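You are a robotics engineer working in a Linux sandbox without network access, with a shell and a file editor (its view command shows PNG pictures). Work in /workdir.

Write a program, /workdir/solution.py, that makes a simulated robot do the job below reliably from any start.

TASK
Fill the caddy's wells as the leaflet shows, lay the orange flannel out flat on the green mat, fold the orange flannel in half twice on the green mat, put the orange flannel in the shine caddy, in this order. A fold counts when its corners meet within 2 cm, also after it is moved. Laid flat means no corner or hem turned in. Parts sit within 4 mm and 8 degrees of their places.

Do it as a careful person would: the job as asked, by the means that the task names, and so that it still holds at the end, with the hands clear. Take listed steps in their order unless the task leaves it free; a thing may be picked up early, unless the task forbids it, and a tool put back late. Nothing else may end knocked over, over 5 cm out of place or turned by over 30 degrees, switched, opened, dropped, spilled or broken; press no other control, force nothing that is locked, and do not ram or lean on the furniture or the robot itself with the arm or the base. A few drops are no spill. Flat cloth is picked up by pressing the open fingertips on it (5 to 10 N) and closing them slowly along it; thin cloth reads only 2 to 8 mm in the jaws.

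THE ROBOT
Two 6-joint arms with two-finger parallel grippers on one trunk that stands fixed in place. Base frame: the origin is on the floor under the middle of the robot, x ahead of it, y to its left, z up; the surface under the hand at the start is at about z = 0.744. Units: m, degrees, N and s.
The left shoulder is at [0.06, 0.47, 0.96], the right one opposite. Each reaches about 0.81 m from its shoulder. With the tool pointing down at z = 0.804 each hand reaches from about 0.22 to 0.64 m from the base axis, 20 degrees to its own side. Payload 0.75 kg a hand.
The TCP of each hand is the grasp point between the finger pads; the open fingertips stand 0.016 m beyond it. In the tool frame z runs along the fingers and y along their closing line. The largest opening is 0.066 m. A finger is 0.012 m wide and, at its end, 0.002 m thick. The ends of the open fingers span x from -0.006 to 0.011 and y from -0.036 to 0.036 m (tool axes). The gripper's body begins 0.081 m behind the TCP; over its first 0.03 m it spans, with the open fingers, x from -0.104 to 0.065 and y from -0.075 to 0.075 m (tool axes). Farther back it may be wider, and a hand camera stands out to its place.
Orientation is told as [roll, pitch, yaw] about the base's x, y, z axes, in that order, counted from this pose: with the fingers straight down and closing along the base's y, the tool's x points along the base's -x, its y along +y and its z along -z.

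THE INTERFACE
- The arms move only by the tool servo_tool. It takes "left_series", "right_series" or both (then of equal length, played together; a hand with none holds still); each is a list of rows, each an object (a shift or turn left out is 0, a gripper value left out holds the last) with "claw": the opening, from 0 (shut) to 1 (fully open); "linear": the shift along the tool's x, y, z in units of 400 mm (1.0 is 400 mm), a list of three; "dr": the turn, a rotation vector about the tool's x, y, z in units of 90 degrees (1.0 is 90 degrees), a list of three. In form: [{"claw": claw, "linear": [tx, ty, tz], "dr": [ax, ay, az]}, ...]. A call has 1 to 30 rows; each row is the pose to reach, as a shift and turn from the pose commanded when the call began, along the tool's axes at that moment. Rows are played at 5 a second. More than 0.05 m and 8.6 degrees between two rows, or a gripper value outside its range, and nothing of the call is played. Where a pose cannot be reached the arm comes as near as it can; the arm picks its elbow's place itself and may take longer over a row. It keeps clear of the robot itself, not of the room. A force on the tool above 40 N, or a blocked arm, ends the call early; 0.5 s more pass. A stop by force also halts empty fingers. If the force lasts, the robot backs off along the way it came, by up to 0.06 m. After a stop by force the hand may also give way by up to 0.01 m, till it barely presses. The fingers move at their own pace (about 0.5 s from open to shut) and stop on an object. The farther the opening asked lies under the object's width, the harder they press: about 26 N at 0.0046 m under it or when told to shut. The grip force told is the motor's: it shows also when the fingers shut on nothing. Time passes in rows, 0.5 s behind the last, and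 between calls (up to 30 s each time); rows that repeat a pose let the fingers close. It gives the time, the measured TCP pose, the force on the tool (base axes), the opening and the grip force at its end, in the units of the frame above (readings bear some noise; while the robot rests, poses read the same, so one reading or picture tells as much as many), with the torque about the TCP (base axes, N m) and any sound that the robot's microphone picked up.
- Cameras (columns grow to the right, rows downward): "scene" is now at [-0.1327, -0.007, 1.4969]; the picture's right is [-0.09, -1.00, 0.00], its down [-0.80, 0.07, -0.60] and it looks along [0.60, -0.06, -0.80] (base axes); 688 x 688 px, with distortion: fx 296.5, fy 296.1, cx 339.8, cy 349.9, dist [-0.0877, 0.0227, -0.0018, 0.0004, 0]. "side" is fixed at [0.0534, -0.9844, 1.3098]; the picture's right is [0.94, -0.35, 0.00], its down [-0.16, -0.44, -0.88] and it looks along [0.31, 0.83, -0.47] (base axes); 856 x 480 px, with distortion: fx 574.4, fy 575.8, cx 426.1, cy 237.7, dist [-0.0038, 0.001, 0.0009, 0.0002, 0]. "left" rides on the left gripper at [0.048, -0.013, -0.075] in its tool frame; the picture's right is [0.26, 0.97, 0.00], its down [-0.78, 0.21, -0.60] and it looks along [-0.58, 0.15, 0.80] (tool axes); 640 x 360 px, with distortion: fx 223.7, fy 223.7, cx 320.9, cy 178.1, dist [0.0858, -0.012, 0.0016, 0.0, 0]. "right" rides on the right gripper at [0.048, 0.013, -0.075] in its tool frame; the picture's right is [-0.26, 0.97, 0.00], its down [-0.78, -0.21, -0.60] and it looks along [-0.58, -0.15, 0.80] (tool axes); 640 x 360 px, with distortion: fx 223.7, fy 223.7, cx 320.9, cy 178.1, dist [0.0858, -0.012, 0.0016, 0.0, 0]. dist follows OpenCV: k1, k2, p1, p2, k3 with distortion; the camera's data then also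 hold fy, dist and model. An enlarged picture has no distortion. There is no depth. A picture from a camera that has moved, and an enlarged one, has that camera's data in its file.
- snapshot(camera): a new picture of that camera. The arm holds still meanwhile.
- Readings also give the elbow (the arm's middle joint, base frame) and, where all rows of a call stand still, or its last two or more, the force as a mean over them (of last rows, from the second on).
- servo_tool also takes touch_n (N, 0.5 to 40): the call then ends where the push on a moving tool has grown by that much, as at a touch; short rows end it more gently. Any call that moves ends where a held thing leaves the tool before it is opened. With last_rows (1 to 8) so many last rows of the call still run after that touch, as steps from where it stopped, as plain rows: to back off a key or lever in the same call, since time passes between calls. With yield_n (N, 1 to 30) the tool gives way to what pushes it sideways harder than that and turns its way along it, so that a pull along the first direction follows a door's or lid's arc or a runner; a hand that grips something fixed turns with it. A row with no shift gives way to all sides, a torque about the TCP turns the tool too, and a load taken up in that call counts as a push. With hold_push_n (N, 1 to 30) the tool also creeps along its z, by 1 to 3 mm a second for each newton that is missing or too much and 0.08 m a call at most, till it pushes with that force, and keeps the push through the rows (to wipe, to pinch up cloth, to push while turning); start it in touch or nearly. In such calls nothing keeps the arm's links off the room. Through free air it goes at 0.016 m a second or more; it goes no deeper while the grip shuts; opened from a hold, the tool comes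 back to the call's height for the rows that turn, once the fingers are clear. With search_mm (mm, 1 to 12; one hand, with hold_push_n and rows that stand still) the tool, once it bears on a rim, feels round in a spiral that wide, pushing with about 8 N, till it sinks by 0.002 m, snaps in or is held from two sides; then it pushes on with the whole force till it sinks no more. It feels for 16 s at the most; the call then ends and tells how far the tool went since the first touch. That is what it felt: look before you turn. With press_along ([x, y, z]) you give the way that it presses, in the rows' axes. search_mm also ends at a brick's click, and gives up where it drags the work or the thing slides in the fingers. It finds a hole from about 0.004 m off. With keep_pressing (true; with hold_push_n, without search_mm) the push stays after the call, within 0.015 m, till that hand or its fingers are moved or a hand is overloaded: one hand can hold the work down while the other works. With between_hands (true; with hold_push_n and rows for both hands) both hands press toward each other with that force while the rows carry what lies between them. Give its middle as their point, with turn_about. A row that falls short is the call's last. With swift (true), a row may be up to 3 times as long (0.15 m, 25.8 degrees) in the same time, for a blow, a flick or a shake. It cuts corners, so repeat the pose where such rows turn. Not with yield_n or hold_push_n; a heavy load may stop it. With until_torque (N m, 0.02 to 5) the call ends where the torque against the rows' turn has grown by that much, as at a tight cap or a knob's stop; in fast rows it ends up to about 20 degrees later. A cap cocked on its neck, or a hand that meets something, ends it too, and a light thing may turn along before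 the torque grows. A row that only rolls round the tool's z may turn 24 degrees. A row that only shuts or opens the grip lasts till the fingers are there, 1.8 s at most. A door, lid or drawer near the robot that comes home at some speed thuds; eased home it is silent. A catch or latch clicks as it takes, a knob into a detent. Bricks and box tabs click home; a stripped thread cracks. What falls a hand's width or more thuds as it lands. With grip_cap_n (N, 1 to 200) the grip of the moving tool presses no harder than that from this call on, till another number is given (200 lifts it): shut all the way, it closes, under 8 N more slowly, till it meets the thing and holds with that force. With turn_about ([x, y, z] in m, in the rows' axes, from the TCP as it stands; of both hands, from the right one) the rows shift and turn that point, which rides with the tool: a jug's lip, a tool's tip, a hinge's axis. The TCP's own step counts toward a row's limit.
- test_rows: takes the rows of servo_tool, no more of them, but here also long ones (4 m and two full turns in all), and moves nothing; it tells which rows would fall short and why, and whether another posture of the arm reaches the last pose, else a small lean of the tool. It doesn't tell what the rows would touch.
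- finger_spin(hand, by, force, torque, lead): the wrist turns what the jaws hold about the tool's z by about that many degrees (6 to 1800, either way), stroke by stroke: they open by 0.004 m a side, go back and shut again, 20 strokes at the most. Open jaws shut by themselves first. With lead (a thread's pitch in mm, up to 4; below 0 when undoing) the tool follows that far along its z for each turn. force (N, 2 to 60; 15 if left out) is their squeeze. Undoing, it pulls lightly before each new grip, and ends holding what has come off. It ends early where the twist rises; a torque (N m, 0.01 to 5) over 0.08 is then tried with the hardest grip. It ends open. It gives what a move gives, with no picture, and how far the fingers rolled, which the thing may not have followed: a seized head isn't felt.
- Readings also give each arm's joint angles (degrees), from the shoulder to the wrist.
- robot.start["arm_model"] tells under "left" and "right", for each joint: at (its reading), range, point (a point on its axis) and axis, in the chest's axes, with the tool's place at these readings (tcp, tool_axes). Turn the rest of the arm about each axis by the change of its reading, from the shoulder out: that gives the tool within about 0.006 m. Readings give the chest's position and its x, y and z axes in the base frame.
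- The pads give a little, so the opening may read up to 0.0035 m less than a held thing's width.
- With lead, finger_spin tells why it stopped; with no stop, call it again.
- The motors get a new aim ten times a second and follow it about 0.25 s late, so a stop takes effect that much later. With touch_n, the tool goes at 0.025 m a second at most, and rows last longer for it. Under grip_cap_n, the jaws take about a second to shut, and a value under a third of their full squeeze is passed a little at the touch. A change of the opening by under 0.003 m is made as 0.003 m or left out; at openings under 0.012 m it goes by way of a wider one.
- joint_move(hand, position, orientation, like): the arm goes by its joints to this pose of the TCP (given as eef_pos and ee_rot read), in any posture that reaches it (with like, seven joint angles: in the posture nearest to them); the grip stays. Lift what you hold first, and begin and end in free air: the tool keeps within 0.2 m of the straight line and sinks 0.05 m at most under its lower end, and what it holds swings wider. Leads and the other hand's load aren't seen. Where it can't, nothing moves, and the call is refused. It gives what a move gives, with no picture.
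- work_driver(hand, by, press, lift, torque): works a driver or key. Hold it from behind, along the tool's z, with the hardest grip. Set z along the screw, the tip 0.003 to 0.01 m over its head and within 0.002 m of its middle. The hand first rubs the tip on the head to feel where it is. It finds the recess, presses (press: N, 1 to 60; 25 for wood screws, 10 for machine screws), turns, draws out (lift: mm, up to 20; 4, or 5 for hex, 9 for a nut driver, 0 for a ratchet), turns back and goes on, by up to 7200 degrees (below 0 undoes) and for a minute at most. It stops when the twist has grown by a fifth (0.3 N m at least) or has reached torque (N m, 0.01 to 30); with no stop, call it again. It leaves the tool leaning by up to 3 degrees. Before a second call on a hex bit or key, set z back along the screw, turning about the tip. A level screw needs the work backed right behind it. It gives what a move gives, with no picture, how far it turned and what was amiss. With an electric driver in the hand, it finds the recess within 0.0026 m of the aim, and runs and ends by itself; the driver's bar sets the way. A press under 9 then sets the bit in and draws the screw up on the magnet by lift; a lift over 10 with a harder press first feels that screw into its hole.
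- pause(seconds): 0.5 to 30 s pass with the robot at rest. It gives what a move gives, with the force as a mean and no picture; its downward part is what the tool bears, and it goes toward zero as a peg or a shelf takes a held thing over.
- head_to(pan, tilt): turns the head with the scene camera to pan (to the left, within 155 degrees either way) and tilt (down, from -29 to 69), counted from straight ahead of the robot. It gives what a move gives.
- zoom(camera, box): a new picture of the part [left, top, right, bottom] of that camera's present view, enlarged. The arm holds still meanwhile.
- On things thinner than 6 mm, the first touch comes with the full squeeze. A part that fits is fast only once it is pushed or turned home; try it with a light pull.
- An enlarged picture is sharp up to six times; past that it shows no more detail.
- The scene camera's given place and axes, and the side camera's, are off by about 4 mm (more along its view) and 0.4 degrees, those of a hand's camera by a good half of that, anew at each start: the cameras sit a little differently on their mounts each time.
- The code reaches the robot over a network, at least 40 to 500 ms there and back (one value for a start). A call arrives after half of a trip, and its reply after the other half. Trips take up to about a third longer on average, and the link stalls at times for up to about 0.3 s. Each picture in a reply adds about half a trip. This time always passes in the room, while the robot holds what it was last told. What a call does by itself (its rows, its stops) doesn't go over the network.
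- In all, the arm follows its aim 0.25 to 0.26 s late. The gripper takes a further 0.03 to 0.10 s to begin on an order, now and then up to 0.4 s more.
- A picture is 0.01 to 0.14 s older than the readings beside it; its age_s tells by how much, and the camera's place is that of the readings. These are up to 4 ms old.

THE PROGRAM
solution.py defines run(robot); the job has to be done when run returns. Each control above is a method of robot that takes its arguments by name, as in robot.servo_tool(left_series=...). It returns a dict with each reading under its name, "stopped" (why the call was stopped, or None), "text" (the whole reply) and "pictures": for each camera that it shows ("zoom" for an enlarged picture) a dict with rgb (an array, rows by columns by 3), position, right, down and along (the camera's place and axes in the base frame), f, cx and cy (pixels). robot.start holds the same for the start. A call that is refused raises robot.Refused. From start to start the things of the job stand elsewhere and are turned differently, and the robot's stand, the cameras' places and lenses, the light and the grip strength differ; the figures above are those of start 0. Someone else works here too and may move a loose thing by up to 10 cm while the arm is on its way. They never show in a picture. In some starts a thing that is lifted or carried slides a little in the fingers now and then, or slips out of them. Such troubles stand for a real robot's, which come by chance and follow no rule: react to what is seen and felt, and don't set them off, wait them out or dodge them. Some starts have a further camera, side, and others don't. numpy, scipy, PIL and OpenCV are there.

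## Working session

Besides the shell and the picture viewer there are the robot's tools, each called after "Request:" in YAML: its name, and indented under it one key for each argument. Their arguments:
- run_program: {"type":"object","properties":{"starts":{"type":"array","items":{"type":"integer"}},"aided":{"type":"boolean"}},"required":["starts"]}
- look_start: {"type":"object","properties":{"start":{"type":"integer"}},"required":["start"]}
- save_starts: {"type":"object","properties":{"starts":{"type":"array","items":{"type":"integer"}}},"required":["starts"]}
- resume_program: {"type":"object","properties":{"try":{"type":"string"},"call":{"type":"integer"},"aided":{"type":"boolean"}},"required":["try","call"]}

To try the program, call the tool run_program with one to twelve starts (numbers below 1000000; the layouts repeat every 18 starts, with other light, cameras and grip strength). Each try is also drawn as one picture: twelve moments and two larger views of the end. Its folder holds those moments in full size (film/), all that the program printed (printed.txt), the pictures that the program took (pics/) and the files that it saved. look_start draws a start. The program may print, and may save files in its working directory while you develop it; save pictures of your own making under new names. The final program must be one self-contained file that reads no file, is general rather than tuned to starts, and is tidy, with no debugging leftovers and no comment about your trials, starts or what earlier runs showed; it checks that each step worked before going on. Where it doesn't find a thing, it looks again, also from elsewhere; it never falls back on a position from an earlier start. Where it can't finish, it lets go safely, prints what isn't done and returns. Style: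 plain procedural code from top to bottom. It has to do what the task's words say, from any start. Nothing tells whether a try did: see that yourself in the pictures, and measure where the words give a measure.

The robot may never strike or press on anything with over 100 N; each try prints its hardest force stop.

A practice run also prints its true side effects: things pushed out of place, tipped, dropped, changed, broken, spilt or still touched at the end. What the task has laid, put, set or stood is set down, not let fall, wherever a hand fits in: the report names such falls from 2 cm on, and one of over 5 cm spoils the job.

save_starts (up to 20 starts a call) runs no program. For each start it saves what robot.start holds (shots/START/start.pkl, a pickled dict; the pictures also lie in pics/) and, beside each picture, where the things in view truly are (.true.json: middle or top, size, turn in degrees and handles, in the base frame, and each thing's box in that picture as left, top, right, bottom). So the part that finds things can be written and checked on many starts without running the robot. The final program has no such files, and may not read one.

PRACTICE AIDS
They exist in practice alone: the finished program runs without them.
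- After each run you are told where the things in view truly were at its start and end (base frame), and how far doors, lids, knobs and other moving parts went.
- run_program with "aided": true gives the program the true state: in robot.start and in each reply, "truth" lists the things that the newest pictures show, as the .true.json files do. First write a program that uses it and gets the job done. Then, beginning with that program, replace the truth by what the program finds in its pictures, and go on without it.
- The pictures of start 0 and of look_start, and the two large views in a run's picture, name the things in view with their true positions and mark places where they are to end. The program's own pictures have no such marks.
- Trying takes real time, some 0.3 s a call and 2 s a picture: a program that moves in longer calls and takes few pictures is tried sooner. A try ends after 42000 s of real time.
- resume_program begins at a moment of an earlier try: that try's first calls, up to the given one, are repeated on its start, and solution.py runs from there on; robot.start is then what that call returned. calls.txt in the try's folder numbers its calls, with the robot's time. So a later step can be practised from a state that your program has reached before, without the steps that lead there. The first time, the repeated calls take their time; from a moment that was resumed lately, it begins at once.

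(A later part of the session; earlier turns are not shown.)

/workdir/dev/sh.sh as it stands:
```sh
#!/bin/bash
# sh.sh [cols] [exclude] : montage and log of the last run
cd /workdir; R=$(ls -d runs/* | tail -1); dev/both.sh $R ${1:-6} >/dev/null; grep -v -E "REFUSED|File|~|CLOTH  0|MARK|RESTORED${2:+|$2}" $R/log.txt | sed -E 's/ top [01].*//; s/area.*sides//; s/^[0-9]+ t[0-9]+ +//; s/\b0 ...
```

```bash
cd /workdir && cat dev/60_*.py dev/70_*.py dev/80_*.py; cat dev/dry.py
```

```text
# ---------------------------------------------------------------- folding

HEM = 0.03  # how much of a hem is gathered into the jaws
HEM_WIDTH = 0.04
SIDE_GAP = 0.018  # how far from its ends both hands pinch a hem
FACE_TO_FACE = {"left": math.pi, "right": 0.0}
LEANING_APART = {hand: 14 for hand in HANDS}


def folding_hand():
    """The hand that makes the second fold, from its own side."""
    return "right" if state["mat"][1] < 0 else "left"


def fold_place():
    """The frame at the middle of the open edge of the doubled flannel: on the mat, where the hands reach it best."""
    room = MAT_HALF - 0.015 - np.array([FLANNEL / 4, FLANNEL / 2, 0.0])
    middle = np.clip(to_frame(state["mat"], [0.38, 0.075 * SIDE[folding_hand()], 0.0]), -room, room)
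    return np.r_[from_frame(state["mat"], middle - [FLANNEL / 4, 0, 0])[:2], state["mat"][2]]


def line_of(left, right):
    """The middle, bearing and length of the line from a point on the right to one on the left."""
    return (left + right) / 2, bearing(left - right), np.linalg.norm((left - right)[:2])


def free_hem(place, width):
    """The middle and bearing of the hem that has been laid down at a place, or None if it is not spread there."""
    region = corners_of(np.r_[from_frame(place, [0.04, 0, 0])[:2], place[2]], (0.09, width / 2 + 0.04), CLOTH_Z)
    flannel = map_flannel(scene_zoom(region), region.min(0), region.max(0))
    VIEWS[-1][1]["tag"] = "look free"
    if flannel is None:
        return None
    along = to_frame(place, flannel["grid"])[..., 0]
    flannel["mask"] &= along < along[flannel["mask"]].min() + 0.075
    outline = outline_of(flannel)
    left, right = fit_box(outline)[1:3]
    gap = max(np.linalg.norm(outline - corner, axis=1).min() for corner in (left, right))
    tucked = np.abs(stripe_depths(flannel, left, right) - FIRST_STRIPE).max()
    log("FREE", np.ravel([to_frame(place, c)[:2] for c in (left, right)]), "gap %.3f" % gap, stripe_depths(flannel, left, right))
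    middle, across, length = line_of(left, right)
    return (middle, across) if max(gap, tucked) < 0.01 and abs(length - width) < 0.015 else None


def hem_hold(point, across, span):
    """Poses of the hands that face each other over a hem, with a point midway between them."""
    return side_by_side(point, across, span, FACE_TO_FACE, LEANING_APART)


def hem_grips(middle, across, span):
    """Poses with the open jaws astride both ends of the near hem, or None if the hands have no room there."""
    inside = middle + (HEM - HEM_WIDTH / 2) * heading(across - math.pi / 2)
    poses = {hand: pressing(hand, inside + SIDE[hand] * span / 2 * heading(across), across + FACE_TO_FACE[hand],
                            LEANING_APART[hand]) for hand in HANDS}
    return poses if None not in poses.values() and apart(poses) else None


def lay_free_half(middle, across, span, place):
    """Lifts the flannel by the hem in the hands and lays its free half at a place. Gives the line of the free hem."""
    last, ahead, hem = place[2] + math.pi / 2, heading(place[2]), from_frame(place, [0.0, 0.0, MAT_Z])
    start, lifted = brush_path(hem, ahead, HANGING)[0], middle + 0.11 * heading(across - math.pi / 2)
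    follow_all([hem_hold(at_height(lifted, MAT_Z + 0.18), across, span)]
               + [hem_hold(at_height(lifted + share * (start - lifted), start[2]), across + share * wrapped(last - across), span)
                  for share in np.linspace(0, 1, 5)], 0.025)
    for lower in (0.0, 0.007, -0.005, 0.014):
        path = [hem_hold(point, last, span) for point in (*brush_path(hem, ahead, HANGING - lower), hem + 0.18 * ahead + 0.108 * UP)]
        follow_all(path[:2], 0.025)
        follow_all(path[2:], 0.06)
        line = free_hem(place, span + 2 * SIDE_GAP)
        if line is not None or not holding(HANDS):
            return line
        go(hem_hold(at_height(hem + 0.09 * ahead, start[2]), last, span))
    spread(from_frame(spread_place(-1), [-0.1, 0.0, MAT_Z]), -1, HANGING, span, FACE_TO_FACE)
    return None


def lay_hem(middle, across, span):
    """Brings the hem in the hands back over the free one and lets it spring open there."""
    def over(reach, height):
        return hem_hold(at_height(middle + reach * heading(across - math.pi / 2), MAT_Z + height), across, span)

    follow_all([over(0.115, 0.075), over(0.065, 0.042), over(0.038, 0.028), over(0.018, 0.018)], 0.014)
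    settle(HANDS, 0.001, 2)
    peek(HANDS, "laid")
    go(over(0.018 - HEM_WIDTH / 2, 0.018), step=0.004, jaws=HEM_WIDTH)
    go(over(0.018 - HEM_WIDTH / 2, 0.08), step=0.02)


def first_fold(flannel):
    """Both hands take the near hem, lay the flannel down away from the robot and bring that hem back onto the other."""
    middle, across, width = line_of(*flannel["box"][1:3])
    span, ahead = width - 2 * SIDE_GAP, heading(across - math.pi / 2)
    poses = hem_grips(middle, across, span)
    if poses is None:
        slide_flannel(flannel, np.r_[max(flannel["frame"][0] + 0.012, work_place()[0]), work_place()[1:]])
        return
    approach({hand: shifted(poses[hand], 0.015 * SIDE[hand] * heading(across)) for hand in HANDS})
    if not pinch(poses, {hand: (HEM_WIDTH / 2 + 0.001) * ahead for hand in HANDS}, HEM_WIDTH, 8.0):
        let_go(HANDS)
        return
    line = lay_free_half(middle, across, span, fold_place())
    if line is not None and holding(HANDS):
        mark("free")
        lay_hem(*line, span)


def is_doubled(flannel):
    """Whether the flannel lies folded once on the mat. The upper layer's stripe shows where its hem lies."""
    depths = stripe_depths(flannel, *flannel["box"][1:3])
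    log("DOUBLED", depths)
    return (flannel["gaps"].max() < 0.014 and np.abs(flannel["sides"][::2] - FLANNEL - 0.005).max() < 0.016
            and np.abs(flannel["sides"][1::2] - FLANNEL / 2 - 0.005).max() < 0.014
            and np.abs(depths - FIRST_STRIPE - 0.005).max() < 0.018)


def open_corner(flannel):
    """Where the four corners of the twice folded flannel meet, and the way from there to its middle."""
    corner = flannel["box"][1 if folding_hand() == "right" else 2]
    return corner, level(flannel["box"].mean(0) - corner)


def second_fold(flannel):
    """One hand pinches both layers of the short hem on its side, near the open corner, and carries it onto the other."""
    hand = folding_hand()
    corner, closed, target, beside = (flannel["box"][k] for k in ((2, 3, 1, 0) if hand == "right" else (1, 0, 2, 3)))
    start, end = corner + 0.04 * unit(closed - corner), target + 0.04 * unit(beside - target)
    way, facing = level(end - start), bearing(closed - corner)
    pose = pressing(hand, start + (HEM - HEM_WIDTH / 2) * way, facing)
    if pose is None:
        return
    approach({hand: pose})
    if not pinch({hand: pose}, {hand: (HEM_WIDTH / 2 + 0.001) * way}, HEM_WIDTH, 10.0, [hand], 0.02 * UP + 0.015 * way):
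        let_go([hand])
        return
    log("THICK", thickness(hand))

    def over(share, height, beyond=0.0):
        point = (1 - share) * (start + HEM * way) + share * (end - 0.035 * way) + beyond * way
        return carrying(hand, at_height(point, MAT_Z + height), facing)

    follow({hand: [over(0.25, 0.068), over(0.45, 0.095), over(0.6, 0.09), over(0.8, 0.062), over(0.95, 0.032), over(1.0, 0.018)]}, step=0.015)
    settle([hand], 0.001, 2)
    go({hand: over(1.0, 0.012)})
    peek([hand], "laid")
    go({hand: over(1.0, 0.012, HEM_WIDTH / 2)}, step=0.004, jaws=HEM_WIDTH)
    follow({hand: [over(1.0, 0.012, HEM_WIDTH / 2 + 0.02), over(1.0, 0.012, HEM_WIDTH / 2 + 0.04)]}, step=0.007)
    peek([hand], "swept")
    go({hand: over(1.0, 0.08, HEM_WIDTH / 2 + 0.04)}, step=0.02)
    park([hand])
    flannel = seen("look carried")[0]
    corner, inward = open_corner(flannel)
    pat("right", corner + 0.028 * inward, bearing(outward("right", corner)))


def is_quartered(flannel):
    return flannel["gaps"].max() < 0.018 and np.abs(flannel["sides"] - FLANNEL / 2 - 0.005).max() < 0.02


# ---------------------------------------------------------------- putting the flannel in the caddy

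TRAY_MIDDLE = np.array([0.04, 0.0, 0.0])  # in the caddy's frame
TRAY_HALF = np.array([0.0975, 0.115])
STOW_WAY = heading(-math.pi / 4)  # from the middle of the tray toward the flannel's corners, in the caddy's frame
STRADDLE = 0.026  # how far inside its open corner the folded flannel is gripped


def covered(point):
    """The share of the mat round a point that the flannel covers, as the scene camera sees it."""
    view = scene_zoom(corners_of(np.r_[point[:2], 0.0], (0.06, 0.06), CLOTH_Z))
    VIEWS[-1][1]["tag"] = "look near"
    return np.mean(tints_at(view, level_grid(point - 0.012, point + 0.012, CELL, CLOTH_Z))[0] > 0.6)


def flannel_in_tray():
    """The points that the folded flannel covers in the caddy's frame, or None if it doesn't lie within the tray."""
    view = find_caddy([])
    VIEWS[-1][1]["tag"] = "look tray"
    grid = level_grid(TRAY_MIDDLE[:2] - TRAY_HALF - 0.01, TRAY_MIDDLE[:2] + TRAY_HALF + 0.03, CELL, TRAY_Z + 0.01)
    red, _, blue = np.moveaxis(sample(log_colours(view), project(view, from_frame(state["caddy"], grid))), -1, 0)
    glow = 1.5 * red - 0.5 * blue
    glow -= np.percentile(glow, 92)
    found = patches(opened(glow > -0.33, 5), 0.15 * FLANNEL ** 2 / CELL ** 2)
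    points = grid[filled(found[0])] if found else None
    if points is not None:
        log("TRAY area %.2f" % (len(points) * CELL ** 2 / FLANNEL ** 2), np.abs(points - TRAY_MIDDLE)[:, :2].max(0), cv2.minAreaRect(points[:, :2].astype(np.float32))[1])
    if points is None or max(cv2.minAreaRect(points[:, :2].astype(np.float32))[1]) > 0.19:
        return None
    return points if np.all(np.abs(points - TRAY_MIDDLE)[:, :2] < TRAY_HALF + 0.015) else None


def take_packet(flannel, facing, push):
    """The right hand takes all four corners between its fingers. False, with the hand clear, if a layer stays behind."""
    corner, inward = open_corner(flannel)
    pose = pressing("right", corner + STRADDLE * inward, facing)
    if pose is None:
        return False
    approach({"right": pose})
    if pinch({"right": pose}, {"right": np.zeros(3)}, FULL_OPENING, push, ["right"]):
        go({"right": pose}, 0.042 * UP + 0.022 * inward, step=0.012)
        share = covered(corner + 0.01 * inward)
        log("THICK", thickness("right"), share); cloth("up")
        if share < 0.1:
            return True
        go({"right": pose}, 0.01 * UP, step=0.012)
    let_go(["right"])
    pat("right", corner + 0.02 * inward, facing)
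    return False


def stow(flannel, push):
    """Trails the folded flannel into the tray by its corners. False if the right hand did not get them."""
    corner, inward = open_corner(flannel)
    backward = math.pi * (folding_hand() == "right")
    if not take_packet(flannel, bearing(inward) + backward, push):
        return False
    facing = state["caddy"][2] + bearing(-STOW_WAY) + backward

    def over_tray(reach, height):
        return carrying("right", from_frame(state["caddy"], TRAY_MIDDLE + reach * STOW_WAY + (TRAY_Z + height) * UP), facing)

    above = carrying("right", at_height(corner + 0.11 * inward, MAT_Z + 0.15), facing_of("right"))
    follow({"right": [above, shifted(above, 0.09 * UP), over_tray(-0.1, 0.24)]}, step=0.025)
    peek(["right"], "hang")
    follow({"right": [over_tray(*stage) for stage in ((-0.1, 0.19), (-0.05, 0.15), (0.01, 0.1), (0.05, 0.05), (0.067, 0.02), (0.07, 0.01))]}, step=0.015)
    peek(["right"], "laid")
    set_jaws({"right": 0.045}, 5)
    go(goals(["right"]), 0.12 * UP, step=0.015)
    return True


def put_away(flannel):
    """Puts the twice folded flannel in the tray and presses its corners down. False if it has come undone."""
    for push in (11.0, 14.0, 17.0):
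        find_caddy([])
        stowed = stow(flannel, push)
        park(HANDS)
        if stowed:
            points = flannel_in_tray()
            cloth("stowed"); log("PAIRS", pairs(cloth_now())); mark("stowed")
            if points is not None:
                corner = points[np.argsort(points @ STOW_WAY)[-60:]].mean(0)
                pat("right", from_frame(state["caddy"], corner - 0.015 * STOW_WAY), state["caddy"][2] + bearing(STOW_WAY))
                park(HANDS)
            return points is not None and flannel_in_tray() is not None
        flannel = seen("look missed")[0]
        if not is_quartered(flannel):
            break
    return False


# ---------------------------------------------------------------- the job

def carry_out(step, flannel, as_before, as_wanted):
    """Repeats a step while the flannel still lies as before. Gives its map once it lies as wanted, else None."""
    for _ in range(4):
        step(flannel)
        release()
        flannel = seen("look " + step.__name__)[0]
        if as_wanted(flannel):
            return flannel
        if not as_before(flannel):
            break
    return None


def fold_and_put_away(undone):
    """Lays the flannel flat, folds it twice and puts it in the caddy. Where a step spoils it, all begins again."""
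    for _ in range(STYLE["tries"]):
        undone[:] = STEPS[1:]
        flannel = lay_flat()
        undone[:] = STEPS[2:]
        flannel = carry_out(first_fold, flannel, is_flat, is_doubled)
        flannel = flannel and carry_out(second_fold, flannel, is_doubled, is_quartered)
        if flannel:
            undone[:] = STEPS[3:]
            if put_away(flannel):
                undone.clear()
                return
    raise Trouble("the folds did not hold")


STEPS = ("fill the caddy's wells", "lay the flannel flat on the mat", "fold it twice", "put it in the caddy")
# kinematic dry run of the folds and the stow on all mats
exec(open('/workdir/dev/load.py').read())
exec([l for l in open('/workdir/dev/dbg.py') if l.startswith('STYLE')][0])
def log(*a): pass
def peek(*a): pass
def show(*a): pass
TRACE=[]
def play(aims, claws=None, **o):
    for h,p in aims.items():
        for pose in p: TRACE.append((h,joints_of(h,*pose),pose))
        state['aim'][h]=p[-1]
    return {'stopped':None}
def hand_pose(h): return state['goal'][h]
def opening(h): return 0.004
def reset_aim(h): pass
def take_stock(h): pass
_carrying=carrying; SHORT=[]
def carrying(hand, point, *a, **k):
    p=_carrying(hand, point, *a, **k); SHORT.append(np.linalg.norm(p[0]+p[1]@FINGERTIP-point)); return p
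_fb=follow_both; CLASH=[]
def follow_both(poses, step):
    CLASH.extend(not apart(p) for p in poses); _fb(poses, step)
def setup(n, seed=0):
    t=truth_of(n); m=t['green mat']['top']; rng=np.random.default_rng(seed)
    state.update(mat=np.array([m[0],m[1],0.0]),caddy=np.array([m[0]-.01,m[1]-.325,0.0]),errors={h:np.r_[rng.normal(0,.03,6)*(seed>0),np.zeros(24)] for h in HANDS},trim={h:np.zeros(6) for h in HANDS},going={h:np.zeros(6) for h in HANDS},goal={},aim={},slant={h:0. for h in HANDS})
    for h in HANDS:
        f=math.radians(35)*SIDE[h]; state['goal'][h]=state['aim'][h]=(at_height(SHOULDER[h]+.27*heading(f),1.06),tool_axes(f))
def report(tag):
    out=''
    for h in HANDS:
        q=np.degrees([x[1] for x in TRACE if x[0]==h])
        if len(q): out+=' %s q2<%3.0f q4 %4.0f..%3.0f q5 %3.0f..%3.0f q6 %4.0f..%3.0f j%3.0f'%(h[0],q[:,1].max(),q[:,3].min(),q[:,3].max(),q[:,4].min(),q[:,4].max(),q[:,5].min(),q[:,5].max(),np.abs(np.diff(q,axis=0)).max())
    print(tag,out,'short %.0f'%(1000*max(SHORT,default=0)),'clash',sum(CLASH)); TRACE.clear(); SHORT.clear(); CLASH.clear()
def rect(end,way,w,d=.135): return from_frame((end[0],end[1],way),[[d,w/2,CLOTH_Z],[0,w/2,CLOTH_Z],[0,-w/2,CLOTH_Z],[d,-w/2,CLOTH_Z]])
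def free_corners(place,width): return {h:from_frame(place,[0,SIDE[h]*width/2,CLOTH_Z]) for h in HANDS}
_pr=pressing; PIT=[]
def pressing(hand,point,facing,pitch=0):
    p=_pr(hand,point,facing,pitch); PIT.append(None if p is None else round(np.degrees(attitude(p[1])[1])@heading(facing))); return p
if __name__=='__main__':
  for k,f in enumerate((first_fold,second_fold)):
    for n in (0,1,3,6,11,5,14,16):
        setup(n,int(sys.argv[1])); w=work_place()
        box=[rect(w-[.135,0,0],0,.27,.27),rect(fold_place(.38,-.05*SIDE[far_hand()],0,.27),0,.27)][k]
        try: f({'box':box}); park(HANDS)
        except Exception as e: print('ERR',repr(e))
        report('%s %2d %s'%(f.__name__[:1],n,PIT)); PIT.clear()
```

```bash
cd /workdir && cat dev/load.py && cat dev/last.sh dev/peeks.py dev/lg.sh; cat dev/30_parts.py
```

```text
import glob, pickle, json, os, sys
for _f in sorted(glob.glob('/workdir/dev/[1-8][0-9]_*.py')): exec(compile(open(_f).read(), _f, 'exec'))
from PIL import Image
np.set_printoptions(precision=4, suppress=True, linewidth=220)
def saveim(p, a): Image.fromarray(np.clip(a, 0, 255).astype(np.uint8)).save(p)
def load_run(run):
    """calls, views (with rgb, 'call', 'file'), state"""
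    calls, views, st = pickle.load(open(run + '/log.pkl', 'rb'))
    fs = [f for f in sorted(glob.glob(run + '/pics/*.png'), key=lambda f: int(os.path.basename(f).split('_')[0])) if not os.path.basename(f).startswith('000')]
    out = []; fs = fs[len(fs) - len(views):]
    for (k, v), f in zip(views, fs):
        v = dict(v); v['rgb'] = np.array(Image.open(f).convert('RGB')); v['call'] = k; v['file'] = f; v.pop('colours', None); out.append(v)
    assert len(fs) == len(views), (len(fs), len(views))
    return calls, out, st
def truth_of(start):
    return {t['name']: t for t in json.load(open(f'/workdir/shots/{start % 18}/pics/000_scene.true.json'))['things']}
def num(run): return int(run.rstrip('/').split('start')[-1])
def tool_view(v):
    return placed(v, v['mount'][0], v['mount'][1])
def replay_aims(calls):
    """commanded pose per hand after each call (valid while no stops)"""
    aim={}; out=[]
    for name,args,rep in calls:
        if name=='joint_move':
            aim[args['hand']]=(np.array(args['position']),Rotation.from_euler('xyz',args['orientation'],degrees=True).as_matrix()@FINGERS_DOWN)
        if name=='servo_tool':
            for h in HANDS:
                if h+'_series' in args and h in aim:
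                    r=args[h+'_series'][-1]; p,R=aim[h]
                    aim[h]=(p+R@np.array(r.get('linear',[0,0,0]))*.4, R@turn(np.array(r.get('dr',[0,0,0]))*math.pi/2))
                    if rep['stopped'] or 'hold_push_n' in args: aim.pop(h)
        out.append(dict(aim))
    return out
def rep_pose(rep,h):
    return np.array(rep[h+'_eef_pos']),Rotation.from_euler('xyz',rep[h+'_ee_rot'],degrees=True).as_matrix()@FINGERS_DOWN
def jac(h,q):
    p,R=pose_of(h,q); J=np.zeros((6,6))
    for i in range(6):
        p2,R2=pose_of(h,q+np.eye(6)[i]*1e-5); J[:3,i]=(p2-p)/1e-5; J[3:,i]=turn_between(R,R2)/1e-5
    return J
#!/bin/bash
# last.sh [cols] [exclude] : compact log + the tagged pictures of the last run
cd /workdir; dev/sh.sh 4 "CLOTH (hang|swept)|^push|^up ${2:+|$2}" 2>/dev/null; python3 dev/peeks.py ${1:-4} 300 "${3:-look}" $(ls -d runs/* | tail -1) >/dev/null
# peeks.py cols width tags(comma) run:from-to ... : montage of tagged views
exec(open('dev/load.py').read())
cols,w,tags=int(sys.argv[1]),int(sys.argv[2]),sys.argv[3].split(','); ims=[]
for a in sys.argv[4:]:
    run,_,rng=a.partition(':'); lo,hi=map(int,rng.split('-')) if rng else (0,1e9)
    calls,views,st=load_run(run)
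    for v in views:
        n=int(os.path.basename(v['file']).split('_')[0])
        if lo<=n<=hi and v.get('tag','').startswith(tuple(tags)):
            im=v['rgb']; h=int(w*im.shape[0]/im.shape[1]); im=cv2.resize(im,(w,h),interpolation=cv2.INTER_AREA)
            cv2.putText(im,'%d:%d %s'%(num(run),n,v.get('tag','')),(2,12),0,.42,(255,255,0),1,cv2.LINE_AA); ims.append(im)
rows=[ims[i:i+cols] for i in range(0,len(ims),cols)]; out=[]
for r in rows:
    h=max(i.shape[0] for i in r); row=np.zeros((h,w*cols,3),np.uint8)
    for j,i in enumerate(r): row[:i.shape[0],j*w:j*w+w]=i
    out.append(row)
saveim('pics/m.png',np.vstack(out))
#!/bin/bash
# lg.sh run : compact log
sed -E 's/np\.(int64|float64)//g; s/([0-9]\.[0-9]{4})[0-9]+/\1/g; s/  +/ /g; s/\[ /[/g' $1/log.txt | grep -v MARK | cut -c1-${2:-170}


# ---------------------------------------------------------------- seeing the parts

# Colours as weights of log red, green and blue, and the range of their sum, taken relative to the bench.
RED, WOOD, GREY = ((1, -1, 0), 0.4, 3.0), ((1, 0, -1), 0.25, 1.15), ((1, 0, -1), -0.4, 0.2)
BLACK, PALE, WARM = ((1, 1, 1), -9.0, -1.0), ((1, 1, 1), -0.3, 9.0), ((1, 0, -1), 0.3, 2.0)
# The parts in the order of the leaflet and of the wells, in metres from their feet. "profile" gives heights and radii,
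# "rims" the heights of sharp edges, "top" the colour on top and "bands" that of the side at some heights. "grip" is the
# height of the fingertips on a standing part. A fallen one is taken at its "waist", and its axis slopes by "droop".
PARTS = [
    {"name": "wax tin", "radius": 0.028, "height": 0.027, "grip": 0.010, "waist": 0.02, "droop": 0.0,
     "profile": ([0.0, 0.0175, 0.018, 0.0262], [0.027, 0.027, 0.028, 0.028]), "rims": [0.0, 0.018, 0.0262],
     "top": WARM, "bands": [(0.022, RED)]},
    {"name": "dauber", "radius": 0.014, "height": 0.078, "grip": 0.018, "waist": 0.022, "droop": 0.1,
     "profile": ([0.001, 0.0165, 0.017, 0.027, 0.033, 0.048, 0.07, 0.078],
                 [0.0135, 0.0123, 0.014, 0.014, 0.007, 0.0065, 0.009, 0.005]), "rims": [0.001, 0.017, 0.027, 0.078],
     "top": WOOD, "bands": [(0.009, BLACK), (0.055, WOOD)]},
    {"name": "cream jar", "radius": 0.022, "height": 0.048, "grip": 0.018, "waist": 0.026, "droop": 0.0,
     "profile": ([0.001, 0.033, 0.036, 0.0473], [0.022, 0.022, 0.021, 0.021]), "rims": [0.001, 0.033, 0.036, 0.0473],
     "top": GREY, "bands": [(0.042, BLACK), (0.006, PALE)]},
    {"name": "edge dye bottle", "radius": 0.0165, "height": 0.075, "grip": 0.020, "waist": 0.04, "droop": 0.0,
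     "profile": ([0.001, 0.003, 0.057, 0.061, 0.0615, 0.0745], [0.016, 0.0165, 0.0165, 0.0145, 0.0116, 0.0116]),
     "rims": [0.001, 0.0745], "top": GREY, "bands": [(0.068, BLACK)]}]
LYING = [heading(angle) for angle in np.radians(np.arange(0, 360, 12))]


def girth(part, z):
    return np.interp(z, *part["profile"], left=0.0, right=0.0)


def outline_marks(part, eye):
    """Points on the edges that a part shows to an eye in its own xz plane, and the way that these edges run."""
    points, tangents = [], []
    for z in part["rims"]:
        circle, normals = ring(girth(part, z), round(1300 * girth(part, z)))
        points += list(circle + z * UP)
        tangents += list(np.cross(normals, UP))
    for z in np.arange(0.003, part["height"] - 0.002, 0.004):
        slope = (girth(part, z + 0.0002) - girth(part, z - 0.0002)) / 0.0004
        cosine = (girth(part, z) + slope * (eye[2] - z)) / eye[0]
        for angle in (math.acos(cosine), -math.acos(cosine)) if abs(cosine) < 1 else ():
            points.append(girth(part, z) * heading(angle) + z * UP)
            tangents.append(unit(slope * heading(angle) + UP))
    points, tangents = np.array(points), np.array(tangents)
    sight = (eye - points) / np.linalg.norm(eye - points, axis=1, keepdims=True)
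    x, y, z = np.moveaxis(points + np.arange(0.001, 0.1, 0.001)[:, None, None] * sight, -1, 0)
    hidden = np.any(np.hypot(x, y) < girth(part, z) - 1e-4, 0)
    return points[~hidden], tangents[~hidden]


def edge_field(view, blur):
    """For each pixel, the doubled direction of its colour edge, of unit length where that edge is distinct."""
    if ("edges", blur) not in view:
        across, down = (cv2.Sobel(log_colours(view, blur), -1, *order) / 8 for order in ((1, 0), (0, 1)))
        view["edges", blur] = (np.stack([(across ** 2 - down ** 2).sum(-1), 2 * (across * down).sum(-1)], -1)
                               / ((across ** 2 + down ** 2).sum(-1, keepdims=True) + (0.05 / blur) ** 2))
    return view["edges", blur]


def foot_of(part, place, axis):
    """The foot of a part that stands at a place, or lies there with its middle."""
    return place + (1 - axis[2]) * ((part["radius"] + 0.022 * part["droop"]) * UP - part["height"] / 2 * axis)


def coloured(view, points, colour):
    """For each row of points, the share of them that a picture shows in this colour."""
    weights, low, high = colour
    values = (np.log(sample(view["rgb"], project(view, points)) + 6.0) - state["bench"]) @ weights
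    return np.mean((values > low) & (values < high), 1)


def match_part(view, part, feet, axis, cell):
    """How well a picture agrees with a part whose foot is at each of some points that lie near together."""
    if axis[2]:
        bands = [(ring(0.6 * girth(part, part["height"] - 0.003), 8)[0] + (part["height"] - 0.003) * UP, part["top"])]
    else:
        bands = [(ring(girth(part, z), 16)[0][[-2, -1, 0, 1, 2]] + z * UP, colour) for z, colour in part["bands"]]
        axis = unit(axis - part["droop"] * UP)
    eyes = view["position"] - feet
    toward = eyes - np.outer(eyes @ axis, axis)
    spans = np.linalg.norm(toward, axis=1, keepdims=True)
    frames = np.stack([toward / spans, np.cross(axis, toward / spans), 0 * toward + axis], 1)
    points, tangents = outline_marks(part, np.array([spans.mean(), 0.0, eyes.mean(0) @ axis]))
    marks = feet[:, None] + points @ frames
    pixels = project(view, marks)
    along = (project(view, marks + 0.001 * tangents @ frames) - pixels) @ [1, 1j]
    field = edge_field(view, max(1, round(0.4 * cell * view["f"] / np.linalg.norm(eyes.mean(0)))))
    agree = -(sample(field, pixels) @ [1, -1j] * (along / (np.abs(along) + 1e-9)) ** 2).real
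    shown = (sample(free_of_fingers(view), pixels) * (marks[..., 0] > hidden_before(view, marks[..., 2]))
             * ((marks - view["position"]) @ view["along"] > 0.02) * (marks[..., 2] > surface_at(feet)[:, 2:] - 0.005))
    tinted = np.prod([np.minimum(0.4 + coloured(view, feet[:, None] + band @ frames, colour), 1)
                      for band, colour in bands], 0)
    return (agree * shown).sum(1) / np.maximum(shown.sum(1), 0.6 * len(points)) * tinted


def around(place, reach, cell):
    return level_grid(place - reach, place + reach + cell / 2, cell, place[2]).reshape(-1, 3)


def fanned(axis, degrees):
    return [axis] if axis[2] else [turn(UP * math.radians(angle)) @ axis for angle in degrees]


def spot_part(view, part, places, axes=(UP,)):
    """The best match for a part near one of these places and along one of these axes: its score, place and axis."""
    tiles = np.floor((places - places.min(0))[:, :2] / 0.1) @ [1, 100]
    matches = []
    for axis in axes:
        for tile in np.unique(tiles):
            scores = match_part(view, part, foot_of(part, places[tiles == tile], axis), axis, 0.003)
            matches.append((scores.max(), places[tiles == tile][scores.argmax()], axis))
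    _, place, rough = max(matches, key=lambda match: match[0])
    near, matches = around(place, 0.003, 0.0005), []
    for axis in fanned(rough, range(-8, 9, 2)):
        scores = match_part(view, part, foot_of(part, near, axis), axis, 0.0005)
        matches.append((scores.max(), np.average(near, 0, np.maximum(scores - 0.9 * scores.max(), 1e-9)), axis))
    return max(matches, key=lambda match: match[0])


def bench_views():
    """Pictures of the bench, each with the places that it shows: from the scene camera, then from the hands'."""
    middle = state["mat"][1]
    for low, high in (((0.19, -0.1), (0.66, middle + 0.57)), ((0.19, middle - 0.52), (0.66, -0.08))):
        view = scene_zoom(corners_of(np.r_[np.add(low, high) / 2, 0], np.subtract(high, low) / 2, BENCH_Z + 0.03))
        yield view, surface_at(level_grid(low, high, 0.003, 0.0).reshape(-1, 3))
    for x, y in [(x, y) for x in (0.27, 0.46) for y in middle + np.arange(0.45, -0.4, -0.2)]:
        hand = "left" if y > 0 else "right"
        facing = -SIDE[hand] * math.pi / 3
        park([other(hand)])
        approach({hand: carrying(hand, np.array([x, y, 0.9]) - 0.04 * heading(facing), facing)}, 0.0)
        view = hand_view(hand)
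        state["bench"] = bench_seen(view)
        yield view, surface_at(around(np.array([x, y, 0.0]), 0.105, 0.003))


def find_part(number):
    """A part's place and axis, and the things that the fingers must keep off: x, y, radius and top of each."""
    wide = scene_view()
    state["bench"] = bench_seen(wide)
    things = [np.r_[point[:2], 0.0, WALL_Z] for point in from_frame(state["caddy"], box_outline(
        wide, state["caddy"], CADDY_HALF - 0.003, lambda side: WALL_Z, 25)[0]) if surface_at(point)[2] < DECK_Z]
    things += [np.r_[well_place(k)[:2], PARTS[k]["radius"], TRAY_Z + PARTS[k]["height"]] for k in state["filled"]]
    heap = map_flannel(wide, BENCH_LOW, BENCH_HIGH, 0.003)
    if heap is not None:
        things += [np.r_[point[:2], 0.0, BENCH_Z + 0.025] for point in heap["grid"][heap["mask"]][::20]]
    for count, (view, places) in enumerate(bench_views()):
        if count == 0:
            others = [(part, spot_part(view, part, places)) for k, part in enumerate(PARTS)
                      if k != number and k not in state["filled"]]
            things += [np.r_[place[:2], part["radius"], place[2] + part["height"]]
                       for part, (score, place, _) in others if score > 0.44]
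        for axes, least in (([UP], 0.47), (LYING, 0.52)):
            doubted = state["doubted"].setdefault((number, count, len(axes)), [])
            fresh = np.all(np.linalg.norm(places[:, None] - np.reshape(doubted, (-1, 3)), axis=2) > 0.02, 1)
            score, place, axis = spot_part(view, PARTS[number], places[fresh], axes)
            log("SEEN", PARTS[number]["name"], count, "%.2f" % score, place, axis, thing(PARTS[number]["name"])["centre"], thing(PARTS[number]["name"])["tilt"])
            if score > least:
                if score < least + 0.13:
                    doubted.append(place)
                return place, axis, things
    raise Trouble(f"the {PARTS[number]['name']} was not found")


def close_look(hand, part, place, axis):
    """The place and axis of a part under a hand, as the hand's camera sees it, or None if it isn't there."""
    view = hand_view(hand)
    state["bench"] = bench_seen(view)
    score, place, axis = spot_part(view, part, around(place, 0.016, 0.002), fanned(axis, (-12, 0, 12)))
    log("CLOSE", hand, part["name"], "%.2f" % score, place, axis, thing(part["name"])["centre"])
    return (place, axis) if score > 0.56 else None


def held_foot(view, part, foot):
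    """The foot of an upright part in the fingers, in tool axes, after any slide that the hand's camera shows."""
    position, axes = view["tool"]
    slides = np.arange(-0.003, 0.025, 0.001)
    scores = match_part(view, part, position + axes @ foot - np.outer(slides, UP), UP, 0.003)
    log("HELD", "%.3f %.2f %.2f" % (slides[scores.argmax()], scores.max(), scores[:7].max()), opening(view["hand"]))
    return foot - slides[scores.argmax()] * UP @ axes * (scores.max() > max(0.3, scores[:7].max() + 0.1))


def well_place(number):
    return from_frame(state["caddy"], np.r_[WELLS[number], TRAY_Z])


def well_seen(view, number, foot):
    """Where a well is, from the arc of its rim that a hand's camera sees past the part held over it, or None."""
    place, free = well_place(number), free_of_fingers(view)
    body = [ring(radius + 0.0005, 16)[0] + z * UP for z, radius in zip(*PARTS[number]["profile"])]
    covered = project(view, view["tool"][0] + view["tool"][1] @ foot + np.concatenate(body))
    cv2.fillConvexPoly(free, cv2.convexHull(np.int32(covered)), 0)
    circle, normals = ring(WELL_RADII[number], 90)
    for reach in (12, 6, 3):
        good, pixels, across = find_edges(view, at_height(place, DECK_Z) + circle, normals, reach, well_to_wood, free)
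        fit = least_squares(lambda x: np.r_[edge_misses(view, at_height(x, DECK_Z) + circle[good], pixels, across),
                                            (x - well_place(number)[:2]) / 0.003],
                            place[:2], loss="soft_l1", x_scale=0.002)
        place = at_height(fit.x, TRAY_Z)
    log("WELL", 1000 * (place - well_place(number)), np.sum(np.abs(fit.fun[:-2]) < 1.0))
    return place if np.sum(np.abs(fit.fun[:-2]) < 1.0) >= 12 else None


def look_at_wells():
    """Finds the caddy and notes which wells hold their parts. The hands must be out of the way."""
    view = find_caddy([k for k in range(4) if k not in state["filled"]])
    matches = [spot_part(view, part, around(well_place(k), 0.006, 0.002)) for k, part in enumerate(PARTS)]
    state["filled"] = [k for k, (score, place, _) in enumerate(matches)
                       if score > 0.42 and np.linalg.norm(place - well_place(k)) < 0.006]
    log("WELLS", state["filled"], [("%.2f" % m[0], np.round(1000 * (m[1] - well_place(k))[:2])) for k, m in enumerate(matches)])


# ---------------------------------------------------------------- filling the wells

CLEAR_Z = BENCH_Z + 0.1  # over the tallest part
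PITCHES = np.radians([0, -8, 8, -16, 16, 24, 32])


def open_width(part):
    return min(2 * part["radius"] + 0.018, FULL_OPENING)


def holds(hand):
    return opening(hand) > 0.008


def hand_room(pose, width, things):
    """How far the hand, open this wide, stays from things: upright cylinders, each as x, y, radius and top."""
    x, y, radius, top = np.transpose(things)
    points = np.stack([np.c_[x, y, np.maximum(top - drop, BENCH_Z)] for drop in (0.0, 0.02, 0.04)])
    along, across, deep = np.moveaxis((points - pose[0]) @ pose[1], -1, 0)
    rise = TIP - deep
    front, back = (np.where(rise < start, 0.008 + 0.3 * rise, size) for start, size in ((0.09, 0.13), (0.07, 0.07)))
    room = np.hypot(np.maximum(np.maximum(-along - front, along - back), 0),
                    np.maximum(np.abs(across) - np.minimum(width / 2 + 0.004 + 0.55 * rise, 0.08), 0)) - radius
    return room.min(initial=0.015, where=rise > -0.005)


def best_grip(hand, part, place, things, pitches):
    """The tool axes and pitch that leave the fingers round a standing part most room, the wrist turned little."""
    natural, tips, width = bearing(outward(hand, place)), place + part["grip"] * UP, open_width(part)
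    options = sorted((0.002 * abs(roll) + 0.012 * abs(pitch)
                      - hand_room(tips_at(tips, pitched(natural + roll, pitch)), width, things), natural + roll, pitch)
                     for roll in np.radians(np.arange(-120, 121, 10)) for pitch in pitches)
    for _, facing, pitch in options:
        if is_free(hand, *tips_at(tips, pitched(facing, pitch)), width):
            return pitched(facing, pitch), pitch
    return None, None


def over(hand, point, axes):
    """The pose with the fingertips at a point, drawn toward the shoulder if the arm can't reach that."""
    position = tips_at(point, axes)[0]
    for _ in range(20):
        if not within_reach(hand, position, axes):
            position = position - 0.004 * outward(hand, position)
    return position, axes


def withdraw(hand, part):
    """Opens the jaws and lifts the hand over all parts."""
    set_jaws({hand: open_width(part)}, 2)
    move(hand, *over(hand, at_height(held_point(hand), CLEAR_Z), state["goal"][hand][1]), step=0.015)
    reset_aim(hand)


def grip_point(part, place, axis, axes):
    if axis[2]:
        return place + part["grip"] * UP
    return foot_of(part, place, axis) + part["waist"] * axis + 0.007 * axes[:, 2]


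def pick(hand, part, place, axis, axes):
    """Grips a part, guided by the hand's camera. Gives its foot in the tool's axes, or None with the hand up."""
    set_jaws({hand: open_width(part)})
    approach({hand: over(hand, at_height(grip_point(part, place, axis, axes), CLEAR_Z), axes)}, 0.0)
    top = place[2] + (part["height"] if axis[2] else 2 * part["radius"]) + 0.012
    for _ in range(2):
        seen = close_look(hand, part, place, axis)
        if seen is None:
            break
        axes = turn(UP * (1 - axis[2]) * (bearing(seen[1]) - bearing(axis))) @ axes
        place, axis = seen
        if move(hand, *tips_at(at_height(grip_point(part, place, axis, axes), top), axes), step=0.015)["stopped"]:
            break
    else:
        settle([hand], 0.0015, 2)
        if not move(hand, *tips_at(grip_point(part, place, axis, axes), axes), step=0.01)["stopped"]:
            settle([hand], 0.001, 2)
            set_jaws({hand: 0.0}, 2)
            show(hand, "gripped")
            if abs(opening(hand) + 0.0015 - 2 * part["radius"]) < 0.005:
                position, axes = hand_pose(hand)
                return (foot_of(part, place, axis) - position) @ axes * [1, 0, 1]
    withdraw(hand, part)
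    return None


def carry(hand, foot, points, axes, step=0.018):
    """Takes a held part's foot through points. False if the part is lost."""
    for point in points:
        if holds(hand):
            move(hand, *over(hand, point + axes @ (FINGERTIP - foot), axes), step=step)
    return holds(hand)


def lift(hand, foot, end, things):
    """Lifts a held part over the things that lie on its way to a point. Gives that point at this height."""
    position, axes = state["goal"][hand]
    start = position + axes @ foot
    x, y, radius, top = np.transpose(things)
    along, across, _ = to_frame(np.r_[start[:2], bearing(end - start)], np.c_[x, y, top]).T
    near = (along > 0) & (along < np.linalg.norm(end - start) + 0.06) & (np.abs(across) < radius + 0.06)
    height = top.max(initial=MAT_Z + 0.005, where=near) + 0.025
    carry(hand, foot, [at_height(start, height)], axes)
    return at_height(end, height)


def stand_on_mat(hand, part, foot, spot, axes, things):
    """Carries a held part to a spot, lowers it till it bears and lets go. False if it was lost on the way."""
    held = carry(hand, foot, [lift(hand, foot, spot, things), spot + 0.022 * UP], axes)
    if held:
        play({hand: [state["aim"][hand]] * 9}, **push_down([hand], 3.0))
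        show(hand, "stood")
        held = holds(hand)
    withdraw(hand, part)
    return held


def stand_up(part, place, axis, spot, things):
    """Takes a fallen part with the fingers slanting toward its foot, tips it upright and stands it at a spot."""
    options = []
    for slant, skew, hand in itertools.product(np.radians([-35, -25, -12, 0, 15]), (0, 0.15, -0.15, 0.3, -0.3), HANDS):
        axes = pitched(bearing(axis) + skew, slant)
        pose = tips_at(grip_point(part, place, axis, axes), axes)
        if is_free(hand, *pose, open_width(part)):
            options.append((slant + abs(skew) - 60 * min(hand_room(pose, open_width(part), things), 0.004),
                            slant, skew, hand))
    if not options:
        return
    _, slant, skew, hand = min(options)
    axes = pitched(bearing(axis) + skew, slant)
    log("STAND UP", hand, slant, skew)
    park([other(hand)])
    foot = pick(hand, part, place, axis, axes)
    if foot is not None:
        carry(hand, foot, [at_height(foot_of(part, place, axis), CLEAR_Z)], axes)
        for pitch, facing in itertools.product(slant + np.radians(np.arange(90, 0, -4)), (1.9, 2.2, 1.6, 2.5)):
            axes = pitched(-SIDE[hand] * facing, pitch)
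            if is_free(hand, spot + part["radius"] * math.cos(pitch - slant) * UP - axes @ foot, axes):
                break
        log("TIPPED", math.degrees(pitch - slant), facing)
        carry(hand, foot, [at_height(spot, CLEAR_Z)], axes)
        stand_on_mat(hand, part, foot, spot + part["radius"] * math.cos(pitch - slant) * UP, axes, things)


def insert(number, foot, axes, things):
    """Carries the part in the right hand over the tray to its well and sinks it in. False if it didn't go in."""
    def depth():
        position, frame = hand_pose("right")
        return DECK_Z - (position + frame @ foot)[2]

    part, behind = PARTS[number], 0.075 * heading(state["caddy"][2])
    entry = lift("right", foot, from_frame(state["caddy"], [WELLS[0, 0], CADDY_HALF[1], 0.0]) + behind, things)
    lookout_point = at_height(well_place(number) - 0.008 * level(axes[:, 0]), DECK_Z + 0.045)
    if not carry("right", foot, [entry, lookout_point + behind, lookout_point], axes):
        return False
    view = hand_view("right")
    foot = held_foot(view, part, foot)
    well = well_seen(view, number, foot)
    if well is None or not carry("right", foot, [at_height(well, DECK_Z + 0.005)], axes, 0.012):
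        return False
    settle(["right"], 0.0006)
    show("right", "over well")
    carry("right", foot, [at_height(well, DECK_Z - 0.0045)], axes, 0.002)
    show("right", "tried %.4f" % depth())
    deepest = min(part["grip"] - 0.004, DECK_Z - TRAY_Z - 0.001)  # the fingertips must stay out of the well
    if depth() > 0.004 and state["readings"]["right_wrist_force"][2] < 9.0:
        carry("right", foot, [at_height(well, DECK_Z - deepest)], axes, 0.003)
    elif holds("right") and deepest > 0.01:
        play({"right": [state["aim"]["right"]] * 3}, search_mm=4, **push_down(["right"], 6.0))
        take_stock("right")
    show("right", "seated %.4f" % depth())
    return depth() > 0.65 * deepest


def fill_well(number):
    """One try at a well: the left hand stands the part on the mat, where the right hand takes it."""
    part = PARTS[number]
    spot = np.array([max(0.32, state["mat"][0] - 0.14), -0.015, MAT_Z])
    place, axis, things = find_part(number)
    if not axis[2]:
        stand_up(part, place, axis, spot, things)
        return
    well_axes, pitch = best_grip("right", part, well_place(number), things, PITCHES)
    if well_axes is None:
        raise Trouble(f"the well of the {part['name']} is out of reach")
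    log("WELL GRIP", pitch, math.degrees(attitude(well_axes)[0]))
    if best_grip("right", part, place, things, [pitch])[0] is None:
        hand = min(HANDS, key=lambda hand: np.linalg.norm(place - SHOULDER[hand]))
        axes, first_pitch = best_grip(hand, part, place, things, PITCHES)
        if axes is None:
            raise Trouble(f"the {part['name']} is out of reach")
        park([other(hand)])
        foot = pick(hand, part, place, UP, axes)
        axes = best_grip(hand, part, spot, things, [first_pitch])[0]
        if foot is None or not stand_on_mat(hand, part, foot, spot, axes, things):
            return
        place = spot
    park(["left"])
    axes = best_grip("right", part, place, things, [pitch])[0]
    foot = pick("right", part, place, UP, axes)
    if foot is None:
        return
    if not insert(number, foot, well_axes, things) and holds("right"):
        carry("right", foot, [at_height(held_point("right"), CLEAR_Z + 0.02)], well_axes)
        reset_aim("right")
        stand_on_mat("right", part, foot, spot, best_grip("right", part, spot, things, [pitch])[0], things)
    else:
        withdraw("right", part)


def fill_wells():
    """Fills the wells in the leaflet's order, looking at all of them after each try."""
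    state["filled"], state["doubted"] = [], {}
    for _ in range(20):
        park(HANDS)
        look_at_wells()
        empty = [number for number in range(4) if number not in state["filled"]]
        mark("wells%d" % _)
        if not empty:
            return
        fill_well(empty[0])
    raise Trouble("the wells could not all be filled")
```

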